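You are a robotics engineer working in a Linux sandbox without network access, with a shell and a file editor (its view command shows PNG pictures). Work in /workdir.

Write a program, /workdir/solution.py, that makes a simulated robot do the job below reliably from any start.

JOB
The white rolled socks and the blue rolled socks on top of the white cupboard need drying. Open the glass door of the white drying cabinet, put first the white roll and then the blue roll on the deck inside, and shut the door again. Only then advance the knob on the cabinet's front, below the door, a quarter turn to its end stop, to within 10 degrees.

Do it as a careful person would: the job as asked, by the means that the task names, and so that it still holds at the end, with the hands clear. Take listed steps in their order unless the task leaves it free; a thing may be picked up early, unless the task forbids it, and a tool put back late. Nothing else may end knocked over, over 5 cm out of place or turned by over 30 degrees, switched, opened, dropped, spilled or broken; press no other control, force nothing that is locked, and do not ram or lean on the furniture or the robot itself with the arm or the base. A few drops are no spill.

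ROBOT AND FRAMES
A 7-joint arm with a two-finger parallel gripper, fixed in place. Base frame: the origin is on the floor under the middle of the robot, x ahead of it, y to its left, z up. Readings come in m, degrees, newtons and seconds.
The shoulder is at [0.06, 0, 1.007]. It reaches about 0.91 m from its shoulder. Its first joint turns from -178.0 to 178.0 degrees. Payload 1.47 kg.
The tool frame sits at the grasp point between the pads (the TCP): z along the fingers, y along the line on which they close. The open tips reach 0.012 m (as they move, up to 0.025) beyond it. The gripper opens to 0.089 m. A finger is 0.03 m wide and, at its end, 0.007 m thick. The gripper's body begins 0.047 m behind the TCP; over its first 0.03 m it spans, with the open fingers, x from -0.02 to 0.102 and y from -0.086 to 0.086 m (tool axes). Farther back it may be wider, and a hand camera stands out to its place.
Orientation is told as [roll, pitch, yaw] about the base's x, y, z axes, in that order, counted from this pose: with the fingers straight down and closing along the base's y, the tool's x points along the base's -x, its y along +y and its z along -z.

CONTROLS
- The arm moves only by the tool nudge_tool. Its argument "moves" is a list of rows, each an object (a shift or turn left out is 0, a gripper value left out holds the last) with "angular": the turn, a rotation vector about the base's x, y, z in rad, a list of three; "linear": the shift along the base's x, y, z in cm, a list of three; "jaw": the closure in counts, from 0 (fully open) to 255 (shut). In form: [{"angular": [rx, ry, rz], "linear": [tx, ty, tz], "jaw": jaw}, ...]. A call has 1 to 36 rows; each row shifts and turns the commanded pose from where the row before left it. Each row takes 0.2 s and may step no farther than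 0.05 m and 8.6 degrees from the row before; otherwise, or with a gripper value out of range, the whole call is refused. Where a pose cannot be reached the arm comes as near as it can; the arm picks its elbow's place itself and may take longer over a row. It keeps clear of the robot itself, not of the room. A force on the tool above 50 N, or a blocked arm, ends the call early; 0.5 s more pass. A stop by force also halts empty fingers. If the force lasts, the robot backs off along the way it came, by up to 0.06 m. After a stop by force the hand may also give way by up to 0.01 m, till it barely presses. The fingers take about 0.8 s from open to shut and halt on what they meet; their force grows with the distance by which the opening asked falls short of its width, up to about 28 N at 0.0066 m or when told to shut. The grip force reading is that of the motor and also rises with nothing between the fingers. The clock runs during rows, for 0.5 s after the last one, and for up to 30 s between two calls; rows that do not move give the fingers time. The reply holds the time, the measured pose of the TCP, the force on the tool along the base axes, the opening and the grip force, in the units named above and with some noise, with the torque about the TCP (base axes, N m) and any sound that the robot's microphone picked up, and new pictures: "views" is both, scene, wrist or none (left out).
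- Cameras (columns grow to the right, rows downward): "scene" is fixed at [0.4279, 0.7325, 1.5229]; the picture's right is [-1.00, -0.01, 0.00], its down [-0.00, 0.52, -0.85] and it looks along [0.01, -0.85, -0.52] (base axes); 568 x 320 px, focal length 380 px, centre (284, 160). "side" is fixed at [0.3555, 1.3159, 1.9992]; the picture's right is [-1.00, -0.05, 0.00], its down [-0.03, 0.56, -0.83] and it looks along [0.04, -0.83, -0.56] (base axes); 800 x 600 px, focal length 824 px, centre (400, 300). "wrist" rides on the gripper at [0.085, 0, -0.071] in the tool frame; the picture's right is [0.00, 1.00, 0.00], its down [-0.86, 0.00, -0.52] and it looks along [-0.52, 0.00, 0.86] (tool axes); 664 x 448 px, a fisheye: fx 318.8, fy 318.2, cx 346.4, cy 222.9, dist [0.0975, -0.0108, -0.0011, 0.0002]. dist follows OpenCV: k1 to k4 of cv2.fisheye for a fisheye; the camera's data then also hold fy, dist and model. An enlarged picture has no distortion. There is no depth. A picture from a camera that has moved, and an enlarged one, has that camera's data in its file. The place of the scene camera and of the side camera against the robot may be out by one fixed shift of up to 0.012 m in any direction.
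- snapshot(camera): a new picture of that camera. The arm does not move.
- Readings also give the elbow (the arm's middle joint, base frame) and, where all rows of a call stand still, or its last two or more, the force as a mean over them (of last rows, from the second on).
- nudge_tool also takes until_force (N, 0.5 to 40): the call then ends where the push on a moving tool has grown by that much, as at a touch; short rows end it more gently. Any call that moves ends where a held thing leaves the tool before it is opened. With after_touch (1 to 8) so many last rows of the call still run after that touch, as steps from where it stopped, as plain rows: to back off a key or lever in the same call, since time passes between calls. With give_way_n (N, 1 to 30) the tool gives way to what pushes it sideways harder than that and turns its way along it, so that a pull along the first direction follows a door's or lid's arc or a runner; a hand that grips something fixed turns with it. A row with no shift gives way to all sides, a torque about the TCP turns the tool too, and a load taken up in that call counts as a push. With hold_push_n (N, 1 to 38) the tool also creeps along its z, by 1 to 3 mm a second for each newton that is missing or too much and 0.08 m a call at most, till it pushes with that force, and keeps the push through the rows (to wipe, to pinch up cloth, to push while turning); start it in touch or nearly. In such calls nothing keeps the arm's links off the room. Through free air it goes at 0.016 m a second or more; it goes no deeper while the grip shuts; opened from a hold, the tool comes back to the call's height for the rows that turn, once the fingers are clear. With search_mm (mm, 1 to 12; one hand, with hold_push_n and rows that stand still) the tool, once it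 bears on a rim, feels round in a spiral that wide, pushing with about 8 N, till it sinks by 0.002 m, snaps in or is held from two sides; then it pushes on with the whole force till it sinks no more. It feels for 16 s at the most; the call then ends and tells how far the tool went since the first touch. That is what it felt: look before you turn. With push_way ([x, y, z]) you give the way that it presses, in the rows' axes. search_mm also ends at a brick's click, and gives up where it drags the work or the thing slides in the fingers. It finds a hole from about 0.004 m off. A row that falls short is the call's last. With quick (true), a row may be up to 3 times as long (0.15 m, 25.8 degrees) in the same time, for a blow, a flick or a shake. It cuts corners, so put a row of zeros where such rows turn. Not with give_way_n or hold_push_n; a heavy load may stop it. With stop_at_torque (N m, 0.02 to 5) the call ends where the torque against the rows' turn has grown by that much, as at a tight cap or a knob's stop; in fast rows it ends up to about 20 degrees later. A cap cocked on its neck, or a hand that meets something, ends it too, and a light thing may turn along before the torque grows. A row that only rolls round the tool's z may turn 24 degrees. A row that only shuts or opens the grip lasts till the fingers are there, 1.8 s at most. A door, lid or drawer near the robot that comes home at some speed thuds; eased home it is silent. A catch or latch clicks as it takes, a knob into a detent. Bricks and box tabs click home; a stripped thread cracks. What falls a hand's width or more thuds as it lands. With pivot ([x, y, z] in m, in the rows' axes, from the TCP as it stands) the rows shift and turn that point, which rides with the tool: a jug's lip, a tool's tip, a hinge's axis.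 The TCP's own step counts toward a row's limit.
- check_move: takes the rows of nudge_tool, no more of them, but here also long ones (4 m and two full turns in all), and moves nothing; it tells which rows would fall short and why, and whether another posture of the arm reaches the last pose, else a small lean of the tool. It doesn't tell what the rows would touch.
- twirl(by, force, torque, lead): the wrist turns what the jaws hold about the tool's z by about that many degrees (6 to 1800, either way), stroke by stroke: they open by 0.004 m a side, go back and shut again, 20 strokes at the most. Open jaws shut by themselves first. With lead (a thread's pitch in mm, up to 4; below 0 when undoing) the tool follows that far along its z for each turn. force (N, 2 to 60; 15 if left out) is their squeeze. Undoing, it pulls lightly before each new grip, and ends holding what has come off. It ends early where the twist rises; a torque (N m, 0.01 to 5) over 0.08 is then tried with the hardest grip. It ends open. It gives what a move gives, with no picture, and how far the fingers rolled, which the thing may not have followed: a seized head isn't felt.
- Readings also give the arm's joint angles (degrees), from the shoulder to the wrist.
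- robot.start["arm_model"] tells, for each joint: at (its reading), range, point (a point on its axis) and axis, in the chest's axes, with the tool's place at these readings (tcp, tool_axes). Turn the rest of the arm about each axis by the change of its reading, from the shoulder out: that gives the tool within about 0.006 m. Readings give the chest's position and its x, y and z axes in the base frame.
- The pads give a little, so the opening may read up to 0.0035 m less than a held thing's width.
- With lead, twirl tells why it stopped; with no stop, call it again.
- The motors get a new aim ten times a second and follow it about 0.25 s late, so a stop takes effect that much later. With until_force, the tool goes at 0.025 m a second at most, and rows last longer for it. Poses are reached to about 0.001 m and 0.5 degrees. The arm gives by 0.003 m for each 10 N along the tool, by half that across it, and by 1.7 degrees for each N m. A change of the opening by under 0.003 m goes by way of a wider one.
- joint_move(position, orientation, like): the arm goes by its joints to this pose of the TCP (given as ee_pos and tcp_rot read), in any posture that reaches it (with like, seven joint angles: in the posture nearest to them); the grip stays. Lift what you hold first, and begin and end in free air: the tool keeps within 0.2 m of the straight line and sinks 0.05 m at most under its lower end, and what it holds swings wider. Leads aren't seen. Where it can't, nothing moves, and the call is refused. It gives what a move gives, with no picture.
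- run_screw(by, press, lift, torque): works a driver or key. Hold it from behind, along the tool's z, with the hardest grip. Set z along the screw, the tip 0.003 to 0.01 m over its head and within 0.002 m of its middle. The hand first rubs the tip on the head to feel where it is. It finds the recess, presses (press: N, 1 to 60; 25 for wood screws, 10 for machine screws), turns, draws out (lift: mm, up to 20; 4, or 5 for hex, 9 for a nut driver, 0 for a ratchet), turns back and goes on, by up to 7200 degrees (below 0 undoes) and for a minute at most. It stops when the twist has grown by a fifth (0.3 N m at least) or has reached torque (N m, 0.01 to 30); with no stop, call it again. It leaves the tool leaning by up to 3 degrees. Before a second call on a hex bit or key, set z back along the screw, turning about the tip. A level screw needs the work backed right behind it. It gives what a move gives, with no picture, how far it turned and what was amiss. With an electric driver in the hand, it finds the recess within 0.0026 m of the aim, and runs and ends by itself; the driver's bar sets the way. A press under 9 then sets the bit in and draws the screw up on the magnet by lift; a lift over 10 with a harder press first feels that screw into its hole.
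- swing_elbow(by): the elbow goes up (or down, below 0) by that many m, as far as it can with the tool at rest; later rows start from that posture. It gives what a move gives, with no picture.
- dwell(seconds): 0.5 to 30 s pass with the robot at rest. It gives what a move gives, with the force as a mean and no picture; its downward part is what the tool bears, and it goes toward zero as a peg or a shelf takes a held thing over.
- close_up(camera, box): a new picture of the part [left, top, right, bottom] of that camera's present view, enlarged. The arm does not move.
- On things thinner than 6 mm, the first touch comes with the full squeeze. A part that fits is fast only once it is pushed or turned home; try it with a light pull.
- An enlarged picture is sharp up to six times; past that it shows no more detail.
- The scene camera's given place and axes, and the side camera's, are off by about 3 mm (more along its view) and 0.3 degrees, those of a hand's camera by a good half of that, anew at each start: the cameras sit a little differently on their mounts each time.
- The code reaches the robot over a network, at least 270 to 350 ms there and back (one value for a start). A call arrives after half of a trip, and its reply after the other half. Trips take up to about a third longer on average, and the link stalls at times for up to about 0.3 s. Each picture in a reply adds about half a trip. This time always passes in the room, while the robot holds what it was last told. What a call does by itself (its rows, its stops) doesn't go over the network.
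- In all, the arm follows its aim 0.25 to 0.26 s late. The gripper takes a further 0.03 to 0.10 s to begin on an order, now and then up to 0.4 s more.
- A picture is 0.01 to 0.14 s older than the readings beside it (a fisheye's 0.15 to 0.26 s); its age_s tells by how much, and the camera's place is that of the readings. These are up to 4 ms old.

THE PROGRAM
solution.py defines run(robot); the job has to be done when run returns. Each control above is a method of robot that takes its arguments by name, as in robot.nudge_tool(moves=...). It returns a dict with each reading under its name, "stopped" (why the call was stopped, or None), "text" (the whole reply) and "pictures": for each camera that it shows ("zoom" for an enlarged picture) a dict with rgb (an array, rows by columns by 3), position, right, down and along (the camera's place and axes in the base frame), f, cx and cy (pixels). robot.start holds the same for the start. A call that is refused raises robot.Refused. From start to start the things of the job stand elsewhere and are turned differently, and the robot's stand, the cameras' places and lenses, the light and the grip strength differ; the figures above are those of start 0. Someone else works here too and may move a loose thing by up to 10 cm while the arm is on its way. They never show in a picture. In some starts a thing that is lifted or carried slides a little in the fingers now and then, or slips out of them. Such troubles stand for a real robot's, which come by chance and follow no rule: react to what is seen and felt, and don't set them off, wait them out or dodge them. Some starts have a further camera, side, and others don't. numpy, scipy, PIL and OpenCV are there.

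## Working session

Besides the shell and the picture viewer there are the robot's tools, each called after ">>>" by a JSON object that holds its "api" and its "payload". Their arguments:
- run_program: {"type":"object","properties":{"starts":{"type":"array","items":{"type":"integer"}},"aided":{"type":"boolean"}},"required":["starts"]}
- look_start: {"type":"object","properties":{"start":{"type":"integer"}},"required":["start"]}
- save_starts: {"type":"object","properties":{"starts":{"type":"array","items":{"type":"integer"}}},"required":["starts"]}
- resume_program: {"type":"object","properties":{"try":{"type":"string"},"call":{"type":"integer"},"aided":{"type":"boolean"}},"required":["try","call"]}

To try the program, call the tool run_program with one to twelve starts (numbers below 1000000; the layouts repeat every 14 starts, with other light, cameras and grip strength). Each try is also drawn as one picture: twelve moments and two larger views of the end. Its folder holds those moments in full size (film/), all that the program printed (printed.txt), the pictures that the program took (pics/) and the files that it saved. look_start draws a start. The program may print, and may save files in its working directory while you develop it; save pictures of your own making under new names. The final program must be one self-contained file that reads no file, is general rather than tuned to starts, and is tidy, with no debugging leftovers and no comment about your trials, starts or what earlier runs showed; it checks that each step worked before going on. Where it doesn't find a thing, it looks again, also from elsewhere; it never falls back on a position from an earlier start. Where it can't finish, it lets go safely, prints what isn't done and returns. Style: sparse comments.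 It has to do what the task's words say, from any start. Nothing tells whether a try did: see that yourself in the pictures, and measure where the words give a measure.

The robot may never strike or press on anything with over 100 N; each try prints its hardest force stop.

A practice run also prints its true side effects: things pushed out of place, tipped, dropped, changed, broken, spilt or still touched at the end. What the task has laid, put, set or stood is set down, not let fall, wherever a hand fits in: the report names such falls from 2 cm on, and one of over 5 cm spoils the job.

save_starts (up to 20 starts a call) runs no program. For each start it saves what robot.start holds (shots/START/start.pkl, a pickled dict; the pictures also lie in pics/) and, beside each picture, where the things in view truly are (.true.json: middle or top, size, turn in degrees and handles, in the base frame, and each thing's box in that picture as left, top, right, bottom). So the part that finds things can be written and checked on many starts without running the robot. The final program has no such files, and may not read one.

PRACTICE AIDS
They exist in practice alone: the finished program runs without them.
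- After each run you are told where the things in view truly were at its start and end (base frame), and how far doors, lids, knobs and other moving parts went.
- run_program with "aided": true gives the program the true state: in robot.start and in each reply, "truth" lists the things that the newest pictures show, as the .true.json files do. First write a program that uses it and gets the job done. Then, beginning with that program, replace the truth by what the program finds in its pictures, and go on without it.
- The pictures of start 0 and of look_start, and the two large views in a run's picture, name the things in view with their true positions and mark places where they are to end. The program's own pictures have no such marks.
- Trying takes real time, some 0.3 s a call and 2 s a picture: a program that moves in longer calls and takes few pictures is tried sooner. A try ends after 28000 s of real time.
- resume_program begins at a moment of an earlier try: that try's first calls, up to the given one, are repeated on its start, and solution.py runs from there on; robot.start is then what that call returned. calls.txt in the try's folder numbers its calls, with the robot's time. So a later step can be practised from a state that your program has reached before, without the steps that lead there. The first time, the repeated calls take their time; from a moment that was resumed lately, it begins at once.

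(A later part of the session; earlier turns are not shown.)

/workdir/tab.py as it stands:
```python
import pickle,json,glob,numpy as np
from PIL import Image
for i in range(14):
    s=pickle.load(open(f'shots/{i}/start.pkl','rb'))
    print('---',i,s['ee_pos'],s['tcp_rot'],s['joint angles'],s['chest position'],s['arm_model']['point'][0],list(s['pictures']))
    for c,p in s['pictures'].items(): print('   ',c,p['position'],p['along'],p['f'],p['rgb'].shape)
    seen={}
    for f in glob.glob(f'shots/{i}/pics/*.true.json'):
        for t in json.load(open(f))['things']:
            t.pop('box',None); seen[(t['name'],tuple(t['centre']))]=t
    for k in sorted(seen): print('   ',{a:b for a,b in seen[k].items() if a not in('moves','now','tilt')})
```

View /workdir/m_scene0.png

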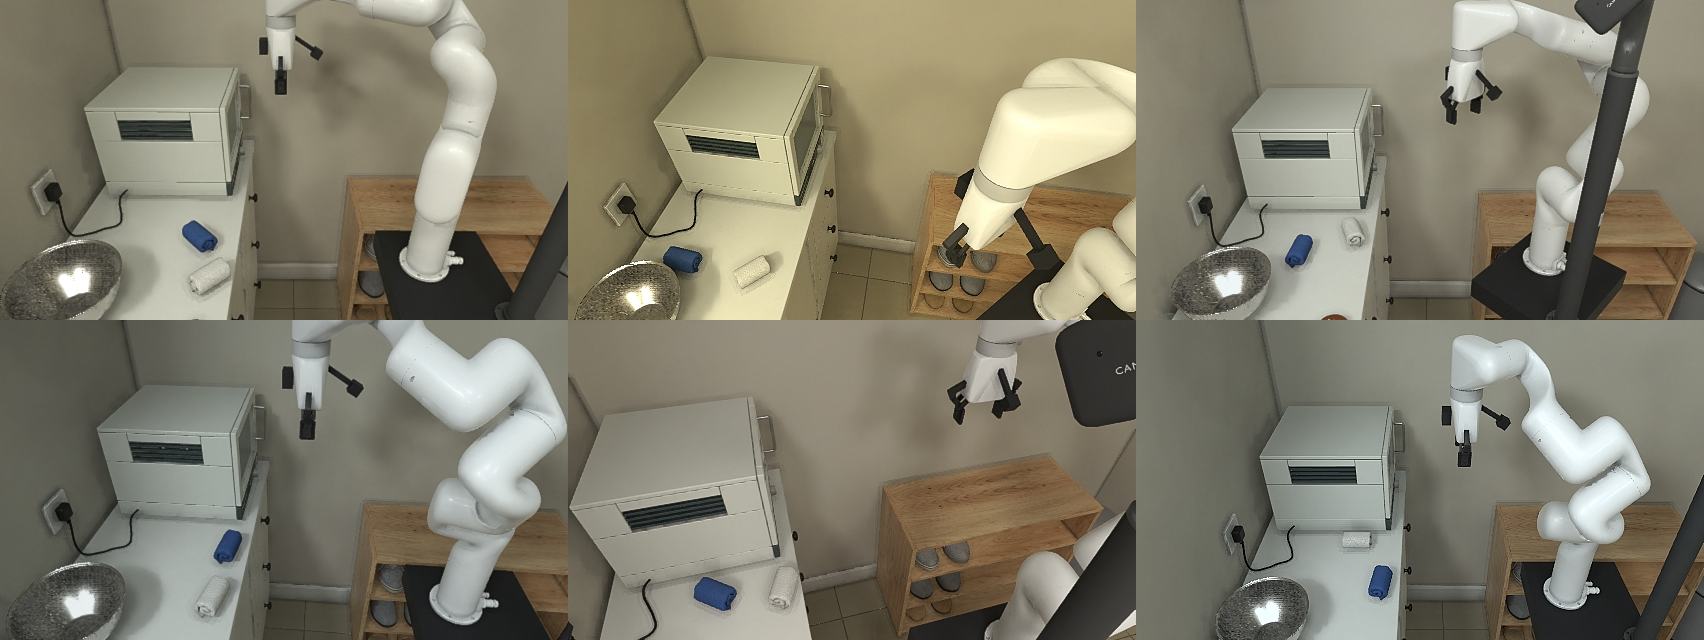

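View /workdir/m_scene1.png

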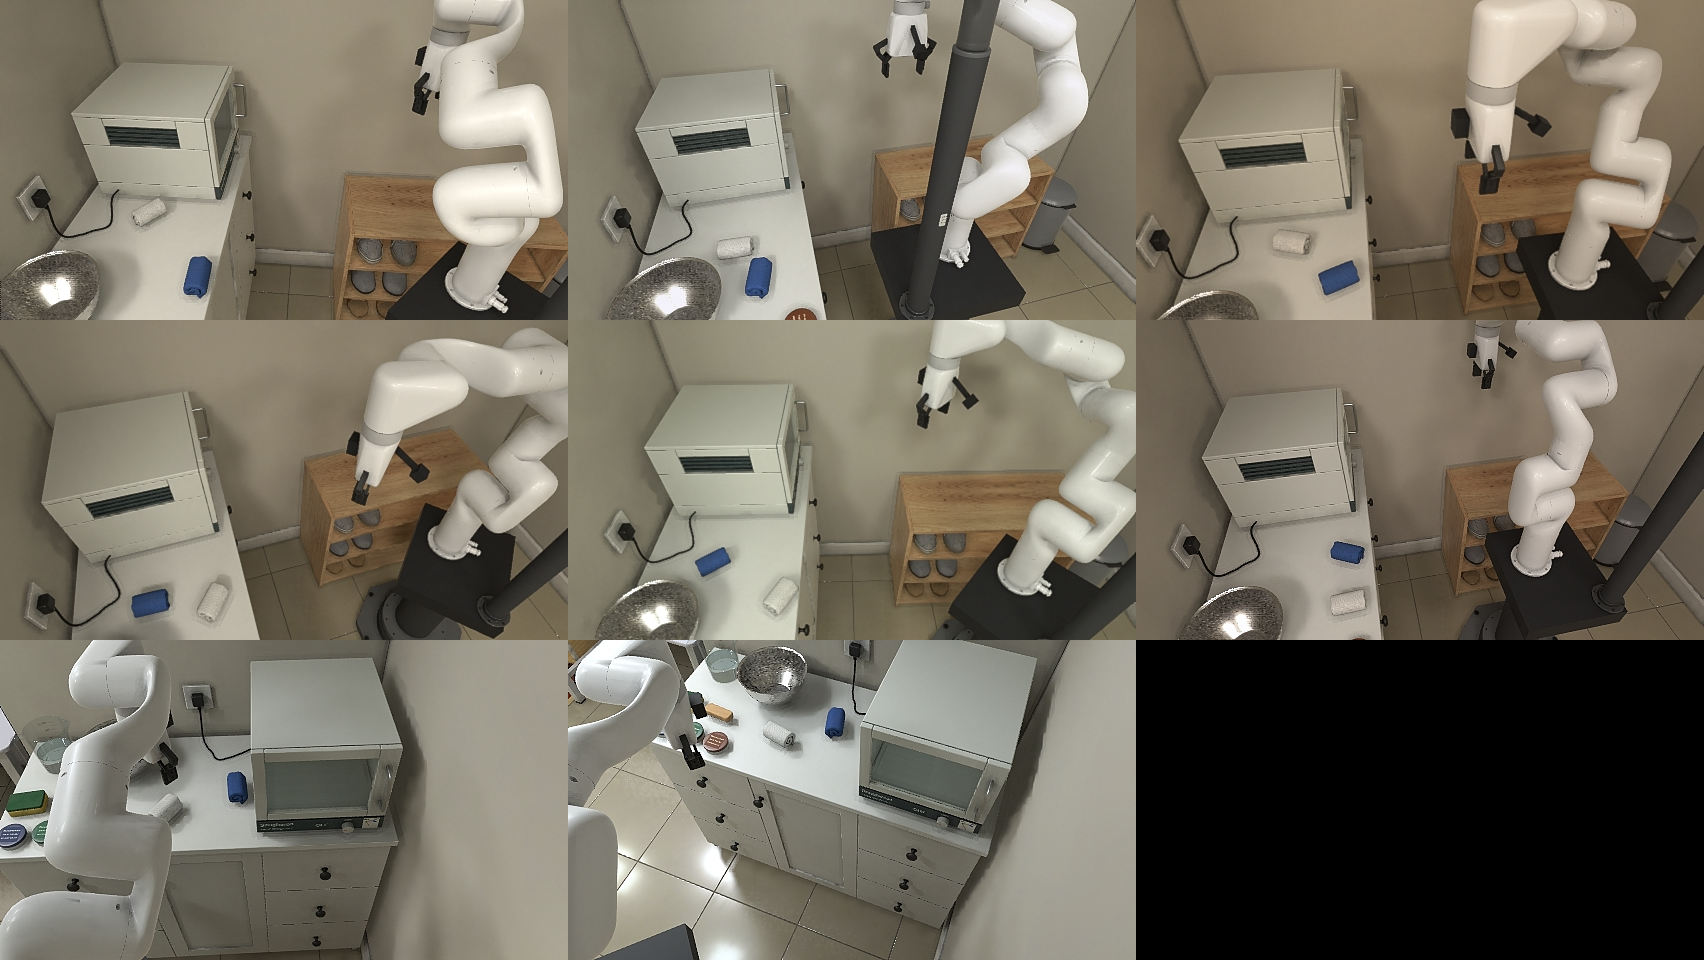

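```bash
cd /workdir; sed -i "s/tuple(t\['centre'\])/tuple(t.get('centre',t.get('top',[0])))/" tab.py; python3 tab.py | cut -c1-260
```

```text
--- 0 [0.446, -0.2517, 1.1529] [0.0, 0.0, 0.0] [-30.7, -0.9, -2.4, 87.3, 0.0, 93.6, 146.9] [0.0, 0.0001, 1.0069] [0.06, 0.0, 0.0] ['scene', 'wrist', 'side']
    scene [0.4279 0.7325 1.5229] [ 0.0052 -0.8523 -0.523 ] 379.9 (320, 568, 3)
    wrist [ 0.3612 -0.2513  1.2239] [ 0.5174  0.     -0.8558] 318.8 (448, 664, 3)
    side [0.3555 1.3159 1.9992] [ 0.0399 -0.8302 -0.5561] 824.2 (600, 800, 3)
    {'name': 'rolled socks', 'centre': [0.603, 0.128, 0.83], 'size': [0.085, 0.07, 0.059], 'yaw': 43.0, 'foot_top_z': [0.8, 0.859]}
    {'name': 'rolled socks', 'centre': [0.657, -0.002, 0.83], 'size': [0.085, 0.07, 0.059], 'yaw': -45.0, 'foot_top_z': [0.8, 0.859]}
    {'name': 'shoe dryer door', 'centre': [0.601, -0.382, 0.985], 'handles': [[0.558, -0.515, 0.985]], 'axis': [0.0, 0.0, -1.0], 'pivot': [0.594, -0.2, 0.98], 'shut_open': [0.0, 110.0]}
    {'name': 'shoe dryer knob', 'centre': [0.586, -0.443, 0.829], 'handles': [[0.585, -0.443, 0.829]], 'axis': [1.0, 0.0, 0.0], 'pivot': [0.594, -0.443, 0.829], 'shut_open': [0.0, 90.0]}
    {'name': 'shoe drying cabinet', 'centre': [0.782, -0.37, 0.951], 'size': [0.34, 0.376, 0.302], 'yaw': -90.0, 'foot_top_z': [0.8, 1.102]}
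--- 1 [0.1872, 0.3439, 1.2133] [0.0, 0.0, 0.0] [69.5, -14.7, 0.2, 91.0, 0.0, 103.7, -110.3] [0.0, 0.0, 1.007] [0.06, 0.0, 0.0] ['scene', 'wrist', 'side']
    scene [0.0328 0.7046 1.755 ] [ 0.5668 -0.4044 -0.7178] 375.6 (320, 568, 3)
    wrist [0.1025 0.3446 1.2844] [ 5.17e-01  1.00e-04 -8.56e-01] 318.8 (448, 664, 3)
    side [-0.5848  1.0717  2.0668] [ 0.692  -0.4198 -0.5873] 824.2 (600, 800, 3)
    {'name': 'rolled socks', 'centre': [0.576, 0.636, 0.83], 'size': [0.085, 0.07, 0.059], 'yaw': 90.0, 'foot_top_z': [0.8, 0.859]}
    {'name': 'rolled socks', 'centre': [0.723, 0.771, 0.83], 'size': [0.085, 0.07, 0.059], 'yaw': -140.0, 'foot_top_z': [0.8, 0.859]}
    {'name': 'shoe dryer door', 'centre': [0.836, 0.296, 0.985], 'handles': [[0.9, 0.172, 0.985]], 'axis': [0.0, 0.0, -1.0], 'pivot': [0.703, 0.42, 0.98], 'shut_open': [0.0, 110.0]}
    {'name': 'shoe dryer knob', 'centre': [0.869, 0.243, 0.829], 'handles': [[0.868, 0.242, 0.829]], 'axis': [0.71, 0.71, 0.0], 'pivot': [0.875, 0.248, 0.829], 'shut_open': [0.0, 90.0]}
--- 2 [0.2914, 0.1333, 1.1911] [0.0, 0.0, 0.0] [59.3, -36.7, -16.0, 109.8, -9.9, 105.6, -136.3] [-0.0001, -0.0, 1.0069] [0.06, 0.0, 0.0] ['scene', 'wrist', 'side']
    scene [-0.3893  0.958   1.6684] [ 0.6203 -0.6116 -0.4911] 439.6 (320, 568, 3)
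    wrist [0.2058 0.1334 1.2621] [ 0.5164  0.0015 -0.8563] 318.8 (448, 664, 3)
    side [-0.9919  1.4741  2.0932] [ 0.6453 -0.5964 -0.4774] 824.2 (600, 800, 3)
    {'name': 'rolled socks', 'centre': [0.484, 0.391, 0.83], 'size': [0.085, 0.07, 0.059], 'yaw': -24.0, 'foot_top_z': [0.8, 0.859]}
    {'name': 'rolled socks', 'centre': [0.518, 0.543, 0.83], 'size': [0.085, 0.07, 0.059], 'yaw': 130.0, 'foot_top_z': [0.8, 0.859]}
    {'name': 'shoe dryer', 'top': [0.812, 0.289, 0.864], 'size': [0.3, 0.316], 'yaw': -45.0}
    {'name': 'shoe dryer door', 'centre': [0.695, 0.155, 0.985], 'handles': [[0.759, 0.031, 0.985]], 'axis': [0.0, 0.0, -1.0], 'pivot': [0.561, 0.279, 0.98], 'shut_open': [0.0, 110.0]}
    {'name': 'shoe dryer knob', 'centre': [0.728, 0.101, 0.829], 'handles': [[0.727, 0.101, 0.829]], 'axis': [0.71, 0.71, 0.0], 'pivot': [0.733, 0.107, 0.829], 'shut_open': [0.0, 90.0]}
--- 3 [0.4568, -0.0757, 1.1958] [0.0, 0.0, 0.0] [-109.9, -39.8, 57.9, 85.9, 36.1, 113.2, 136.9] [-0.0001, -0.0, 1.007] [0.06, 0.0, 0.0] ['scene', 'wrist', 'side']
    scene [0.4511 0.685  1.5572] [ 0.0645 -0.833  -0.5495] 383.6 (320, 568, 3)
    wrist [ 0.3723 -0.0754  1.267 ] [ 5.169e-01  3.000e-04 -8.560e-01] 318.8 (448, 664, 3)
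    side [0.3844 1.325  1.9424] [ 0.1085 -0.8448 -0.5241] 824.2 (600, 800, 3)
    {'name': 'rolled socks', 'centre': [0.654, -0.068, 0.83], 'size': [0.085, 0.07, 0.059], 'yaw': 82.0, 'foot_top_z': [0.8, 0.859]}
    {'name': 'rolled socks', 'centre': [0.657, 0.101, 0.83], 'size': [0.085, 0.07, 0.059], 'yaw': 77.0, 'foot_top_z': [0.8, 0.859]}
    {'name': 'shoe dryer door', 'centre': [0.651, -0.382, 0.985], 'handles': [[0.608, -0.515, 0.985]], 'axis': [0.0, 0.0, -1.0], 'pivot': [0.644, -0.2, 0.98], 'shut_open': [0.0, 110.0]}
    {'name': 'shoe dryer knob', 'centre': [0.636, -0.443, 0.829], 'handles': [[0.635, -0.443, 0.829]], 'axis': [1.0, 0.0, 0.0], 'pivot': [0.644, -0.443, 0.829], 'shut_open': [0.0, 90.0]}
--- 4 [0.4079, 0.0026, 1.1681] [0.0, 0.0, 0.0] [85.8, -46.6, -45.9, 102.1, -33.8, 110.5, -142.7] [-0.0001, -0.0, 1.0068] [0.06, 0.0, 0.0] ['scene', 'wrist', 'side']
    scene [-0.2367  0.4698  1.6485] [ 0.7174 -0.1836 -0.672 ] 382.7 (320, 568, 3)
    wrist [0.3231 0.0028 1.2393] [ 0.5167 -0.     -0.8561] 318.8 (448, 664, 3)
    side [ 0.6753 -0.1654  1.7542] [-0.2959  0.5616 -0.7727] 734.6 (600, 800, 3)
    {'name': 'rolled socks', 'centre': [0.3, 0.501, 0.83], 'size': [0.085, 0.07, 0.059], 'yaw': -22.0, 'foot_top_z': [0.8, 0.859]}
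    {'name': 'rolled socks', 'centre': [0.324, 0.655, 0.83], 'size': [0.085, 0.07, 0.059], 'yaw': -127.0, 'foot_top_z': [0.8, 0.859]}
    {'name': 'shoe dryer', 'top': [0.57, 0.678, 0.864], 'size': [0.3, 0.316], 'yaw': 0.0}
    {'name': 'shoe dryer door', 'centre': [0.582, 0.501, 0.985], 'handles': [[0.715, 0.458, 0.985]], 'axis': [0.0, 0.0, -1.0], 'pivot': [0.4, 0.494, 0.98], 'shut_open': [0.0, 110.0]}
    {'name': 'shoe dryer knob', 'centre': [0.643, 0.486, 0.829], 'handles': [[0.643, 0.485, 0.829]], 'axis': [0.0, 1.0, 0.0], 'pivot': [0.643, 0.494, 0.829], 'shut_open': [0.0, 90.0]}
--- 5 [0.3895, -0.0446, 1.2127] [0.0, 0.0, 0.0] [-100.8, -47.9, 43.0, 93.1, 35.8, 120.3, 131.2] [0.0, -0.0, 1.0071] [0.06, 0.0, 0.0] ['scene', 'wrist', 'side']
    scene [0.4902 0.8974 1.7912] [ 0.0022 -0.8174 -0.5761] 439.6 (320, 568, 3)
    wrist [ 0.3046 -0.0451  1.2838] [ 0.5188  0.0012 -0.8549] 318.8 (448, 664, 3)
    side [0.4868 1.6421 2.2964] [ 0.0024 -0.8242 -0.5662] 824.2 (600, 800, 3)
    {'name': 'rolled socks', 'centre': [0.613, 0.036, 0.83], 'size': [0.085, 0.07, 0.059], 'yaw': -98.0, 'foot_top_z': [0.8, 0.859]}
    {'name': 'rolled socks', 'centre': [0.697, -0.133, 0.83], 'size': [0.085, 0.07, 0.059], 'yaw': -1.0, 'foot_top_z': [0.8, 0.859]}
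    {'name': 'shoe dryer door', 'centre': [0.601, -0.382, 0.985], 'handles': [[0.558, -0.515, 0.985]], 'axis': [0.0, 0.0, -1.0], 'pivot': [0.594, -0.2, 0.98], 'shut_open': [0.0, 110.0]}
    {'name': 'shoe dryer knob', 'centre': [0.586, -0.443, 0.829], 'handles': [[0.585, -0.443, 0.829]], 'axis': [1.0, 0.0, 0.0], 'pivot': [0.594, -0.443, 0.829], 'shut_open': [0.0, 90.0]}
--- 6 [0.3184, -0.0359, 1.1767] [0.0, 0.0, 0.0] [-87.5, -56.4, 32.3, 110.9, 30.1, 117.4, 126.7] [0.0001, -0.0, 1.0068] [0.06, 0.0, 0.0] ['scene', 'wrist', 'side']
    scene [-0.054   0.7529  1.6174] [ 0.6013 -0.521  -0.6058] 372.3 (320, 568, 3)
    wrist [ 0.2328 -0.036   1.2474] [ 0.5158  0.0014 -0.8568] 318.8 (448, 664, 3)
    side [-0.5771  1.1166  2.0143] [ 0.6643 -0.49   -0.5645] 824.2 (600, 800, 3)
    {'name': 'rolled socks', 'centre': [0.501, 0.551, 0.83], 'size': [0.085, 0.07, 0.059], 'yaw': -41.0, 'foot_top_z': [0.8, 0.859]}
    {'name': 'rolled socks', 'centre': [0.775, 0.544, 0.83], 'size': [0.085, 0.07, 0.059], 'yaw': 95.0, 'foot_top_z': [0.8, 0.859]}
    {'name': 'shoe dryer door', 'centre': [0.836, 0.225, 0.985], 'handles': [[0.9, 0.101, 0.985]], 'axis': [0.0, 0.0, -1.0], 'pivot': [0.703, 0.35, 0.98], 'shut_open': [0.0, 110.0]}
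    {'name': 'shoe dryer knob', 'centre': [0.869, 0.172, 0.829], 'handles': [[0.868, 0.171, 0.829]], 'axis': [0.71, 0.71, 0.0], 'pivot': [0.875, 0.178, 0.829], 'shut_open': [0.0, 90.0]}
--- 7 [0.304, 0.1014, 1.2121] [0.0, 0.0, 0.0] [63.6, -37.4, -21.1, 104.7, -13.5, 110.3, -138.2] [0.0003, 0.0002, 1.007] [0.06, 0.0, 0.0] ['scene', 'wrist', 'side']
    scene [-0.5244  0.4437  1.5735] [ 0.7788 -0.185  -0.5993] 336.0 (320, 568, 3)
    wrist [0.2192 0.1015 1.2834] [ 5.166e-01 -1.000e-04 -8.563e-01] 318.8 (448, 664, 3)
    side [ 0.5781 -0.4302  1.574 ] [-0.2972  0.7696 -0.5651] 685.0 (600, 800, 3)
    {'name': 'rolled socks', 'centre': [0.019, 0.555, 0.83], 'size': [0.085, 0.07, 0.059], 'yaw': -10.0, 'foot_top_z': [0.8, 0.859]}
    {'name': 'rolled socks', 'centre': [0.122, 0.611, 0.83], 'size': [0.085, 0.07, 0.059], 'yaw': 87.0, 'foot_top_z': [0.8, 0.859]}
    {'name': 'shoe dryer', 'top': [0.52, 0.628, 0.864], 'size': [0.3, 0.316], 'yaw': 0.0}
    {'name': 'shoe dryer door', 'centre': [0.532, 0.451, 0.985], 'handles': [[0.665, 0.408, 0.985]], 'axis': [0.0, 0.0, -1.0], 'pivot': [0.35, 0.444, 0.98], 'shut_open': [0.0, 110.0]}
    {'name': 'shoe dryer knob', 'centre': [0.593, 0.436, 0.829], 'handles': [[0.593, 0.435, 0.829]], 'axis': [0.0, 1.0, 0.0], 'pivot': [0.593, 0.444, 0.829], 'shut_open': [0.0, 90.0]}
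--- 8 [0.3858, 0.0687, 1.1975] [0.0, 0.0, 0.0] [65.4, -29.7, -33.8, 99.6, -16.6, 105.2, -149.3] [0.0001, -0.0, 1.0072] [0.06, 0.0, 0.0] ['scene', 'wrist', 'side']
    scene [0.5703 0.5601 1.6323] [-0.1217 -0.7774 -0.6171] 383.7 (320, 568, 3)
    wrist [0.3004 0.0687 1.2687] [ 5.167e-01 -2.000e-04 -8.562e-01] 318.8 (448, 664, 3)
    side [-0.1673 -0.5217  1.6923] [ 0.7285  0.1884 -0.6586] 824.2 (600, 800, 3)
    {'name': 'rolled socks', 'centre': [0.679, -0.012, 0.83], 'size': [0.085, 0.07, 0.059], 'yaw': -161.0, 'foot_top_z': [0.8, 0.859]}
    {'name': 'rolled socks', 'centre': [0.799, -0.141, 0.83], 'size': [0.085, 0.07, 0.059], 'yaw': 161.0, 'foot_top_z': [0.8, 0.859]}
    {'name': 'shoe dryer', 'top': [0.828, -0.42, 0.864], 'size': [0.3, 0.316], 'yaw': -90.0}
    {'name': 'shoe dryer door', 'centre': [0.651, -0.432, 0.985], 'handles': [[0.608, -0.565, 0.985]], 'axis': [0.0, 0.0, -1.0], 'pivot': [0.644, -0.25, 0.98], 'shut_open': [0.0, 110.0]}
    {'name': 'shoe dryer knob', 'centre': [0.636, -0.493, 0.829], 'handles': [[0.635, -0.493, 0.829]], 'axis': [1.0, 0.0, 0.0], 'pivot': [0.644, -0.493, 0.829], 'shut_open': [0.0, 90.0]}
--- 9 [0.322, 0.2573, 1.1594] [0.0, 0.0, 0.0] [44.4, -18.6, 0.0, 104.0, 0.0, 94.6, -135.6] [-0.0, -0.0, 1.0068] [0.06, 0.0, 0.0] ['scene', 'wrist', 'side']
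    scene [0.2436 0.7954 1.7678] [ 0.3064 -0.5748 -0.7587] 359.6 (320, 568, 3)
    wrist [0.2371 0.2578 1.2304] [ 5.175e-01  3.000e-04 -8.556e-01] 318.8 (448, 664, 3)
    side [-0.3846  0.8621  2.3011] [ 0.5856 -0.3653 -0.7236] 824.2 (600, 800, 3)
    {'name': 'rolled socks', 'centre': [0.59, 0.547, 0.83], 'size': [0.085, 0.07, 0.059], 'yaw': -82.0, 'foot_top_z': [0.8, 0.859]}
    {'name': 'rolled socks', 'centre': [0.732, 0.623, 0.83], 'size': [0.085, 0.07, 0.059], 'yaw': -138.0, 'foot_top_z': [0.8, 0.859]}
    {'name': 'shoe dryer door', 'centre': [0.836, 0.225, 0.985], 'handles': [[0.9, 0.101, 0.985]], 'axis': [0.0, 0.0, -1.0], 'pivot': [0.703, 0.35, 0.98], 'shut_open': [0.0, 110.0]}
    {'name': 'shoe dryer knob', 'centre': [0.869, 0.172, 0.829], 'handles': [[0.868, 0.171, 0.829]], 'axis': [0.71, 0.71, 0.0], 'pivot': [0.875, 0.178, 0.829], 'shut_open': [0.0, 90.0]}
--- 10 [0.437, 0.0298, 1.1673] [0.0, -0.1, 0.0] [80.3, -33.3, -49.7, 99.0, -25.5, 102.6, -150.3] [-0.0001, -0.0001, 1.007] [0.06, 0.0, 0.0] ['scene', 'wrist', 'side']
    scene [0.0391 0.7711 1.712 ] [ 0.4964 -0.5227 -0.6931] 349.5 (320, 568, 3)
    wrist [0.3517 0.0301 1.2383] [ 0.5201  0.0014 -0.8541] 318.8 (448, 664, 3)
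    side [-0.3926  1.1242  2.2133] [ 0.5487 -0.4943 -0.6742] 824.2 (600, 800, 3)
    {'name': 'rolled socks', 'centre': [0.498, 0.567, 0.83], 'size': [0.085, 0.07, 0.059], 'yaw': -75.0, 'foot_top_z': [0.8, 0.859]}
    {'name': 'rolled socks', 'centre': [0.716, 0.635, 0.83], 'size': [0.085, 0.07, 0.059], 'yaw': 79.0, 'foot_top_z': [0.8, 0.859]}
    {'name': 'shoe dryer door', 'centre': [0.836, 0.225, 0.985], 'handles': [[0.9, 0.101, 0.985]], 'axis': [0.0, 0.0, -1.0], 'pivot': [0.703, 0.35, 0.98], 'shut_open': [0.0, 110.0]}
    {'name': 'shoe dryer knob', 'centre': [0.869, 0.172, 0.829], 'handles': [[0.868, 0.171, 0.829]], 'axis': [0.71, 0.71, 0.0], 'pivot': [0.875, 0.178, 0.829], 'shut_open': [0.0, 90.0]}
--- 11 [0.1167, -0.4687, 1.1464] [0.0, 0.0, 0.0] [-82.8, 1.0, -0.3, 86.1, 0.0, 92.8, 96.9] [-0.0002, -0.0, 1.0071] [0.06, 0.0, 0.0] ['scene', 'wrist', 'side']
    scene [0.5267 0.5767 1.6758] [-0.1395 -0.7327 -0.6661] 342.1 (320, 568, 3)
    wrist [ 0.0316 -0.4681  1.2177] [ 0.5169 -0.0009 -0.856 ] 318.8 (448, 664, 3)
    side [-0.0779 -0.4345  1.8546] [ 0.5204  0.1288 -0.8441] 824.2 (600, 800, 3)
    {'name': 'rolled socks', 'centre': [0.628, -0.07, 0.83], 'size': [0.085, 0.07, 0.059], 'yaw': -26.0, 'foot_top_z': [0.8, 0.859]}
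    {'name': 'rolled socks', 'centre': [0.629, 0.091, 0.83], 'size': [0.085, 0.07, 0.059], 'yaw': 3.0, 'foot_top_z': [0.8, 0.859]}
    {'name': 'shoe dryer', 'top': [0.778, -0.42, 0.864], 'size': [0.3, 0.316], 'yaw': -90.0}
    {'name': 'shoe dryer door', 'centre': [0.601, -0.432, 0.985], 'handles': [[0.558, -0.565, 0.985]], 'axis': [0.0, 0.0, -1.0], 'pivot': [0.594, -0.25, 0.98], 'shut_open': [0.0, 110.0]}
    {'name': 'shoe dryer knob', 'centre': [0.586, -0.493, 0.829], 'handles': [[0.585, -0.493, 0.829]], 'axis': [1.0, 0.0, 0.0], 'pivot': [0.594, -0.493, 0.829], 'shut_open': [0.0, 90.0]}
--- 12 [0.3818, 0.0876, 1.1363] [0.0, 0.0, 0.0] [84.8, -43.0, -41.6, 112.1, -27.5, 101.4, -134.1] [0.0001, -0.0001, 1.0069] [0.06, 0.0, 0.0] ['scene', 'wrist', 'side']
    scene [ 0.0793 -0.5376  1.7699] [ 0.4895  0.4443 -0.7503] 439.6 (320, 568, 3)
    wrist [0.2966 0.087  1.2075] [ 0.5163 -0.     -0.8565] 318.8 (448, 664, 3)
    side [0.3201 0.0112 1.9961] [ 0.2287 -0.1276 -0.9651] 703.1 (600, 800, 3)
    {'name': 'brown polish lid', 'centre': [0.243, 0.344, 0.819], 'size': [0.078, 0.076, 0.009], 'yaw': -45.0, 'foot_top_z': [0.814, 0.823]}
    {'name': 'brown shoe polish tin', 'centre': [0.243, 0.344, 0.81], 'size': [0.072, 0.072, 0.02], 'yaw': -45.0, 'foot_top_z': [0.8, 0.82]}
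    {'name': 'rolled socks', 'centre': [0.439, 0.234, 0.83], 'size': [0.085, 0.07, 0.059], 'yaw': 11.0, 'foot_top_z': [0.8, 0.859]}
    {'name': 'rolled socks', 'centre': [0.629, 0.147, 0.83], 'size': [0.085, 0.07, 0.059], 'yaw': 50.0, 'foot_top_z': [0.8, 0.859]}
    {'name': 'shoe dryer', 'top': [0.812, 0.006, 0.864], 'size': [0.3, 0.316], 'yaw': -45.0}
    {'name': 'shoe dryer door', 'centre': [0.695, -0.128, 0.985], 'handles': [[0.759, -0.252, 0.985]], 'axis': [0.0, 0.0, -1.0], 'pivot': [0.561, -0.004, 0.98], 'shut_open': [0.0, 110.0]}
    {'name': 'shoe dryer knob', 'centre': [0.728, -0.181, 0.829], 'handles': [[0.727, -0.182, 0.829]], 'axis': [0.71, 0.71, 0.0], 'pivot': [0.733, -0.176, 0.829], 'shut_open': [0.0, 90.0]}
--- 13 [0.3449, 0.4077, 1.1382] [0.0, 0.0, 0.0] [54.4, 5.9, 0.7, 81.6, -0.1, 92.5, -124.9] [-0.0, -0.0001, 1.007] [0.06, 0.0, 0.0] ['scene', 'wrist', 'side']
    scene [ 0.4181 -0.2637  1.8556] [ 0.2172  0.4922 -0.843 ] 439.6 (320, 568, 3)
    wrist [0.2593 0.4077 1.2095] [ 5.169e-01 -8.000e-04 -8.560e-01] 318.8 (448, 664, 3)
    side [0.0403 0.8376 2.1395] [ 0.3754 -0.4384 -0.8166] 824.2 (600, 800, 3)
    {'name': 'brown polish lid', 'centre': [0.385, 0.697, 0.819], 'size': [0.078, 0.076, 0.009], 'yaw': -45.0, 'foot_top_z': [0.814, 0.823]}
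    {'name': 'brown shoe polish tin', 'centre': [0.385, 0.697, 0.81], 'size': [0.072, 0.072, 0.02], 'yaw': -45.0, 'foot_top_z': [0.8, 0.82]}
    {'name': 'rolled socks', 'centre': [0.565, 0.637, 0.83], 'size': [0.085, 0.07, 0.059], 'yaw': 122.0, 'foot_top_z': [0.8, 0.859]}
    {'name': 'rolled socks', 'centre': [0.747, 0.612, 0.83], 'size': [0.085, 0.07, 0.059], 'yaw': -120.0, 'foot_top_z': [0.8, 0.859]}
    {'name': 'shoe dryer door', 'centre': [0.836, 0.225, 0.985], 'handles': [[0.9, 0.101, 0.985]], 'axis': [0.0, 0.0, -1.0], 'pivot': [0.703, 0.349, 0.98], 'shut_open': [0.0, 110.0]}
    {'name': 'shoe dryer knob', 'centre': [0.869, 0.172, 0.829], 'handles': [[0.868, 0.171, 0.829]], 'axis': [0.71, 0.71, 0.0], 'pivot': [0.875, 0.177, 0.829], 'shut_open': [0.0, 90.0]}
```

View /workdir/m_wrist0.png

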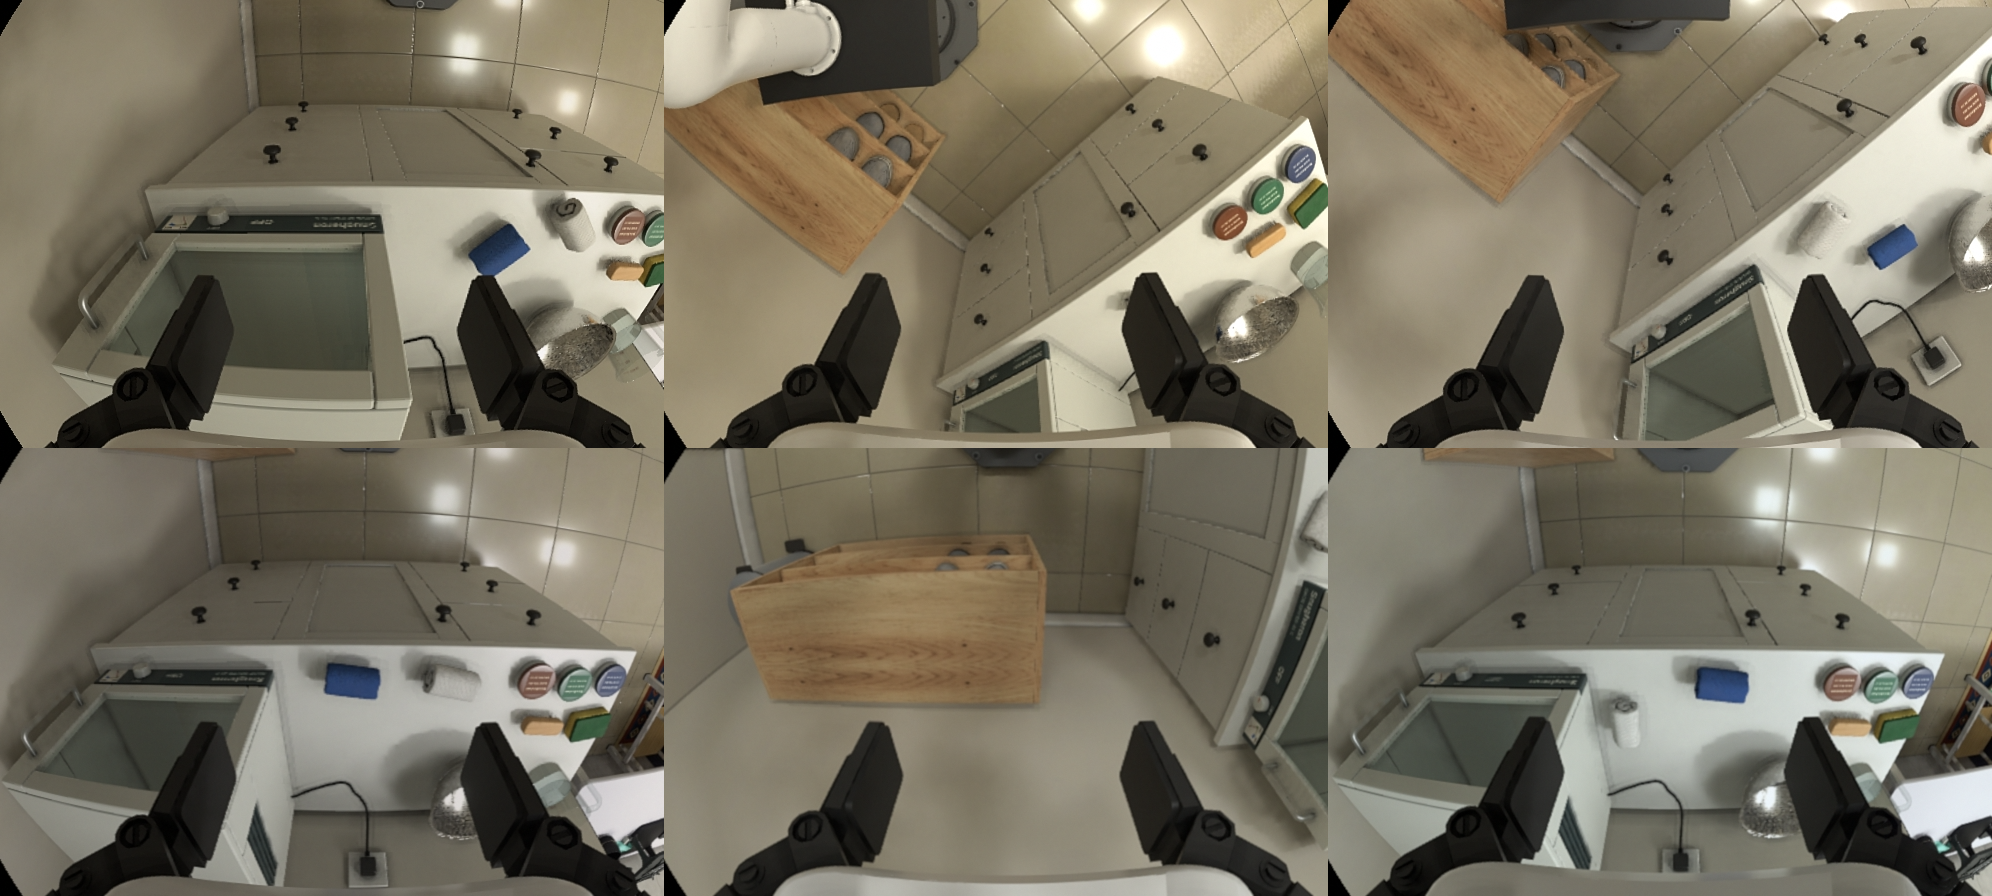

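View /workdir/m_wrist1.png

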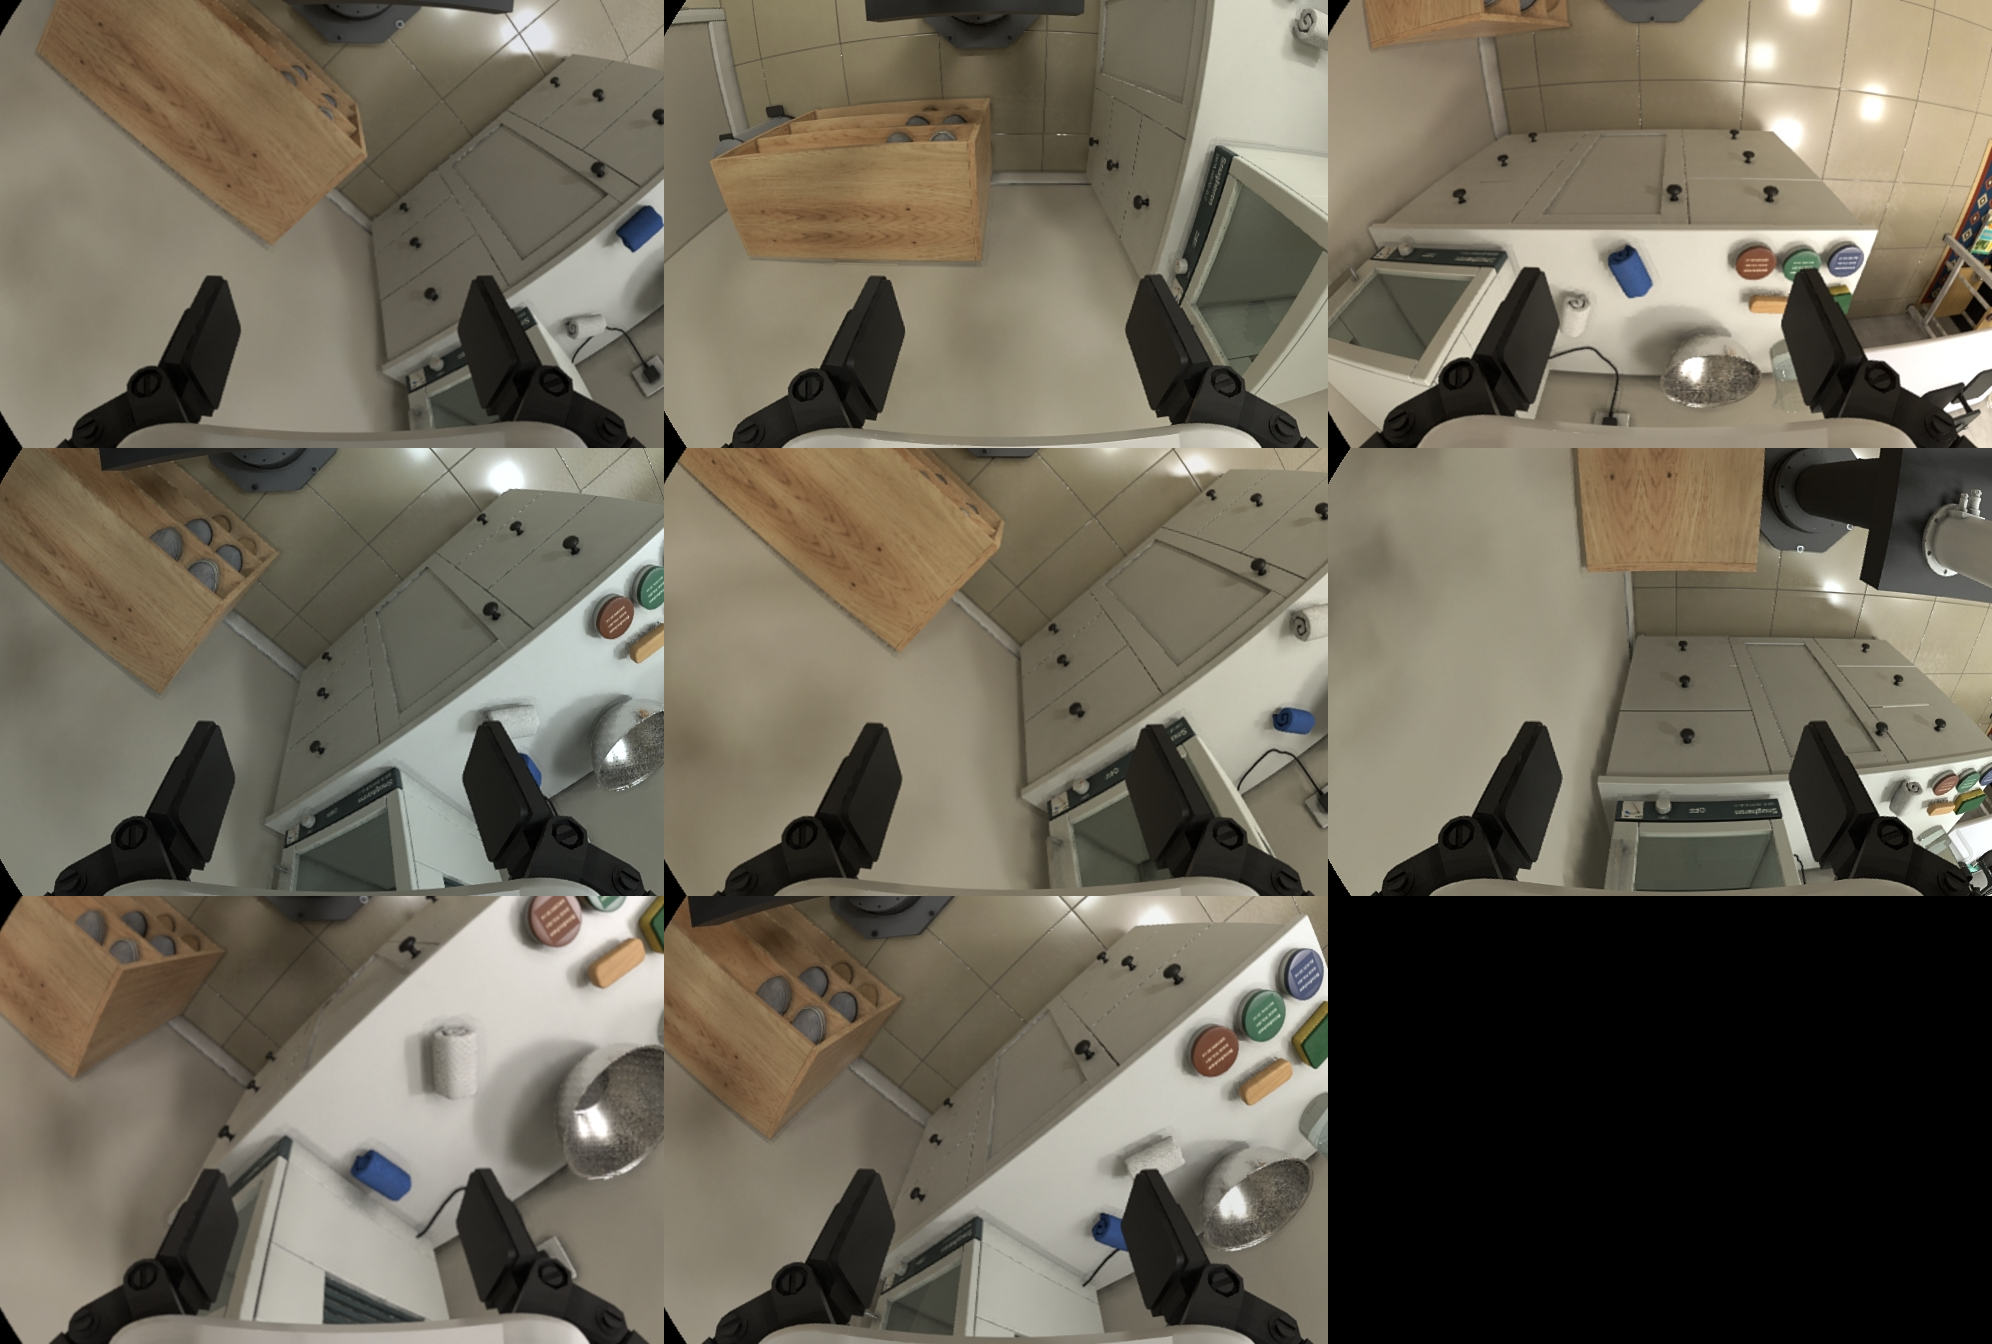

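>>> {"api": "save_starts", "payload": {"starts": [14,15,16,17,18,19,20,21,22,23,24,25,26,27,29,43,1001,50001,123456,999999]}}

```text
shots/14: start.pkl, pics/000_scene.true.json, pics/000_wrist.true.json, pics/000_side.true.json
shots/15: start.pkl, pics/000_scene.true.json, pics/000_wrist.true.json, pics/000_side.true.json
shots/16: start.pkl, pics/000_scene.true.json, pics/000_wrist.true.json, pics/000_side.true.json
shots/17: start.pkl, pics/000_scene.true.json, pics/000_wrist.true.json, pics/000_side.true.json
shots/18: start.pkl, pics/000_scene.true.json, pics/000_wrist.true.json, pics/000_side.true.json
shots/19: start.pkl, pics/000_scene.true.json, pics/000_wrist.true.json, pics/000_side.true.json
shots/20: start.pkl, pics/000_scene.true.json, pics/000_wrist.true.json, pics/000_side.true.json
shots/21: start.pkl, pics/000_scene.true.json, pics/000_wrist.true.json, pics/000_side.true.json
shots/22: start.pkl, pics/000_scene.true.json, pics/000_wrist.true.json, pics/000_side.true.json
shots/23: start.pkl, pics/000_scene.true.json, pics/000_wrist.true.json, pics/000_side.true.json
shots/24: start.pkl, pics/000_scene.true.json, pics/000_wrist.true.json, pics/000_side.true.json
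shots/25: start.pkl, pics/000_scene.true.json, pics/000_wrist.true.json, pics/000_side.true.json
shots/26: start.pkl, pics/000_scene.true.json, pics/000_wrist.true.json, pics/000_side.true.json
shots/27: start.pkl, pics/000_scene.true.json, pics/000_wrist.true.json, pics/000_side.true.json
shots/29: start.pkl, pics/000_scene.true.json, pics/000_wrist.true.json, pics/000_side.true.json
shots/43: start.pkl, pics/000_scene.true.json, pics/000_wrist.true.json, pics/000_side.true.json
shots/1001: start.pkl, pics/000_scene.true.json, pics/000_wrist.true.json, pics/000_side.true.json
shots/50001: start.pkl, pics/000_scene.true.json, pics/000_wrist.true.json, pics/000_side.true.json
shots/123456: start.pkl, pics/000_scene.true.json, pics/000_wrist.true.json, pics/000_side.true.json
shots/999999: start.pkl, pics/000_scene.true.json, pics/000_wrist.true.json, pics/000_side.true.json
```

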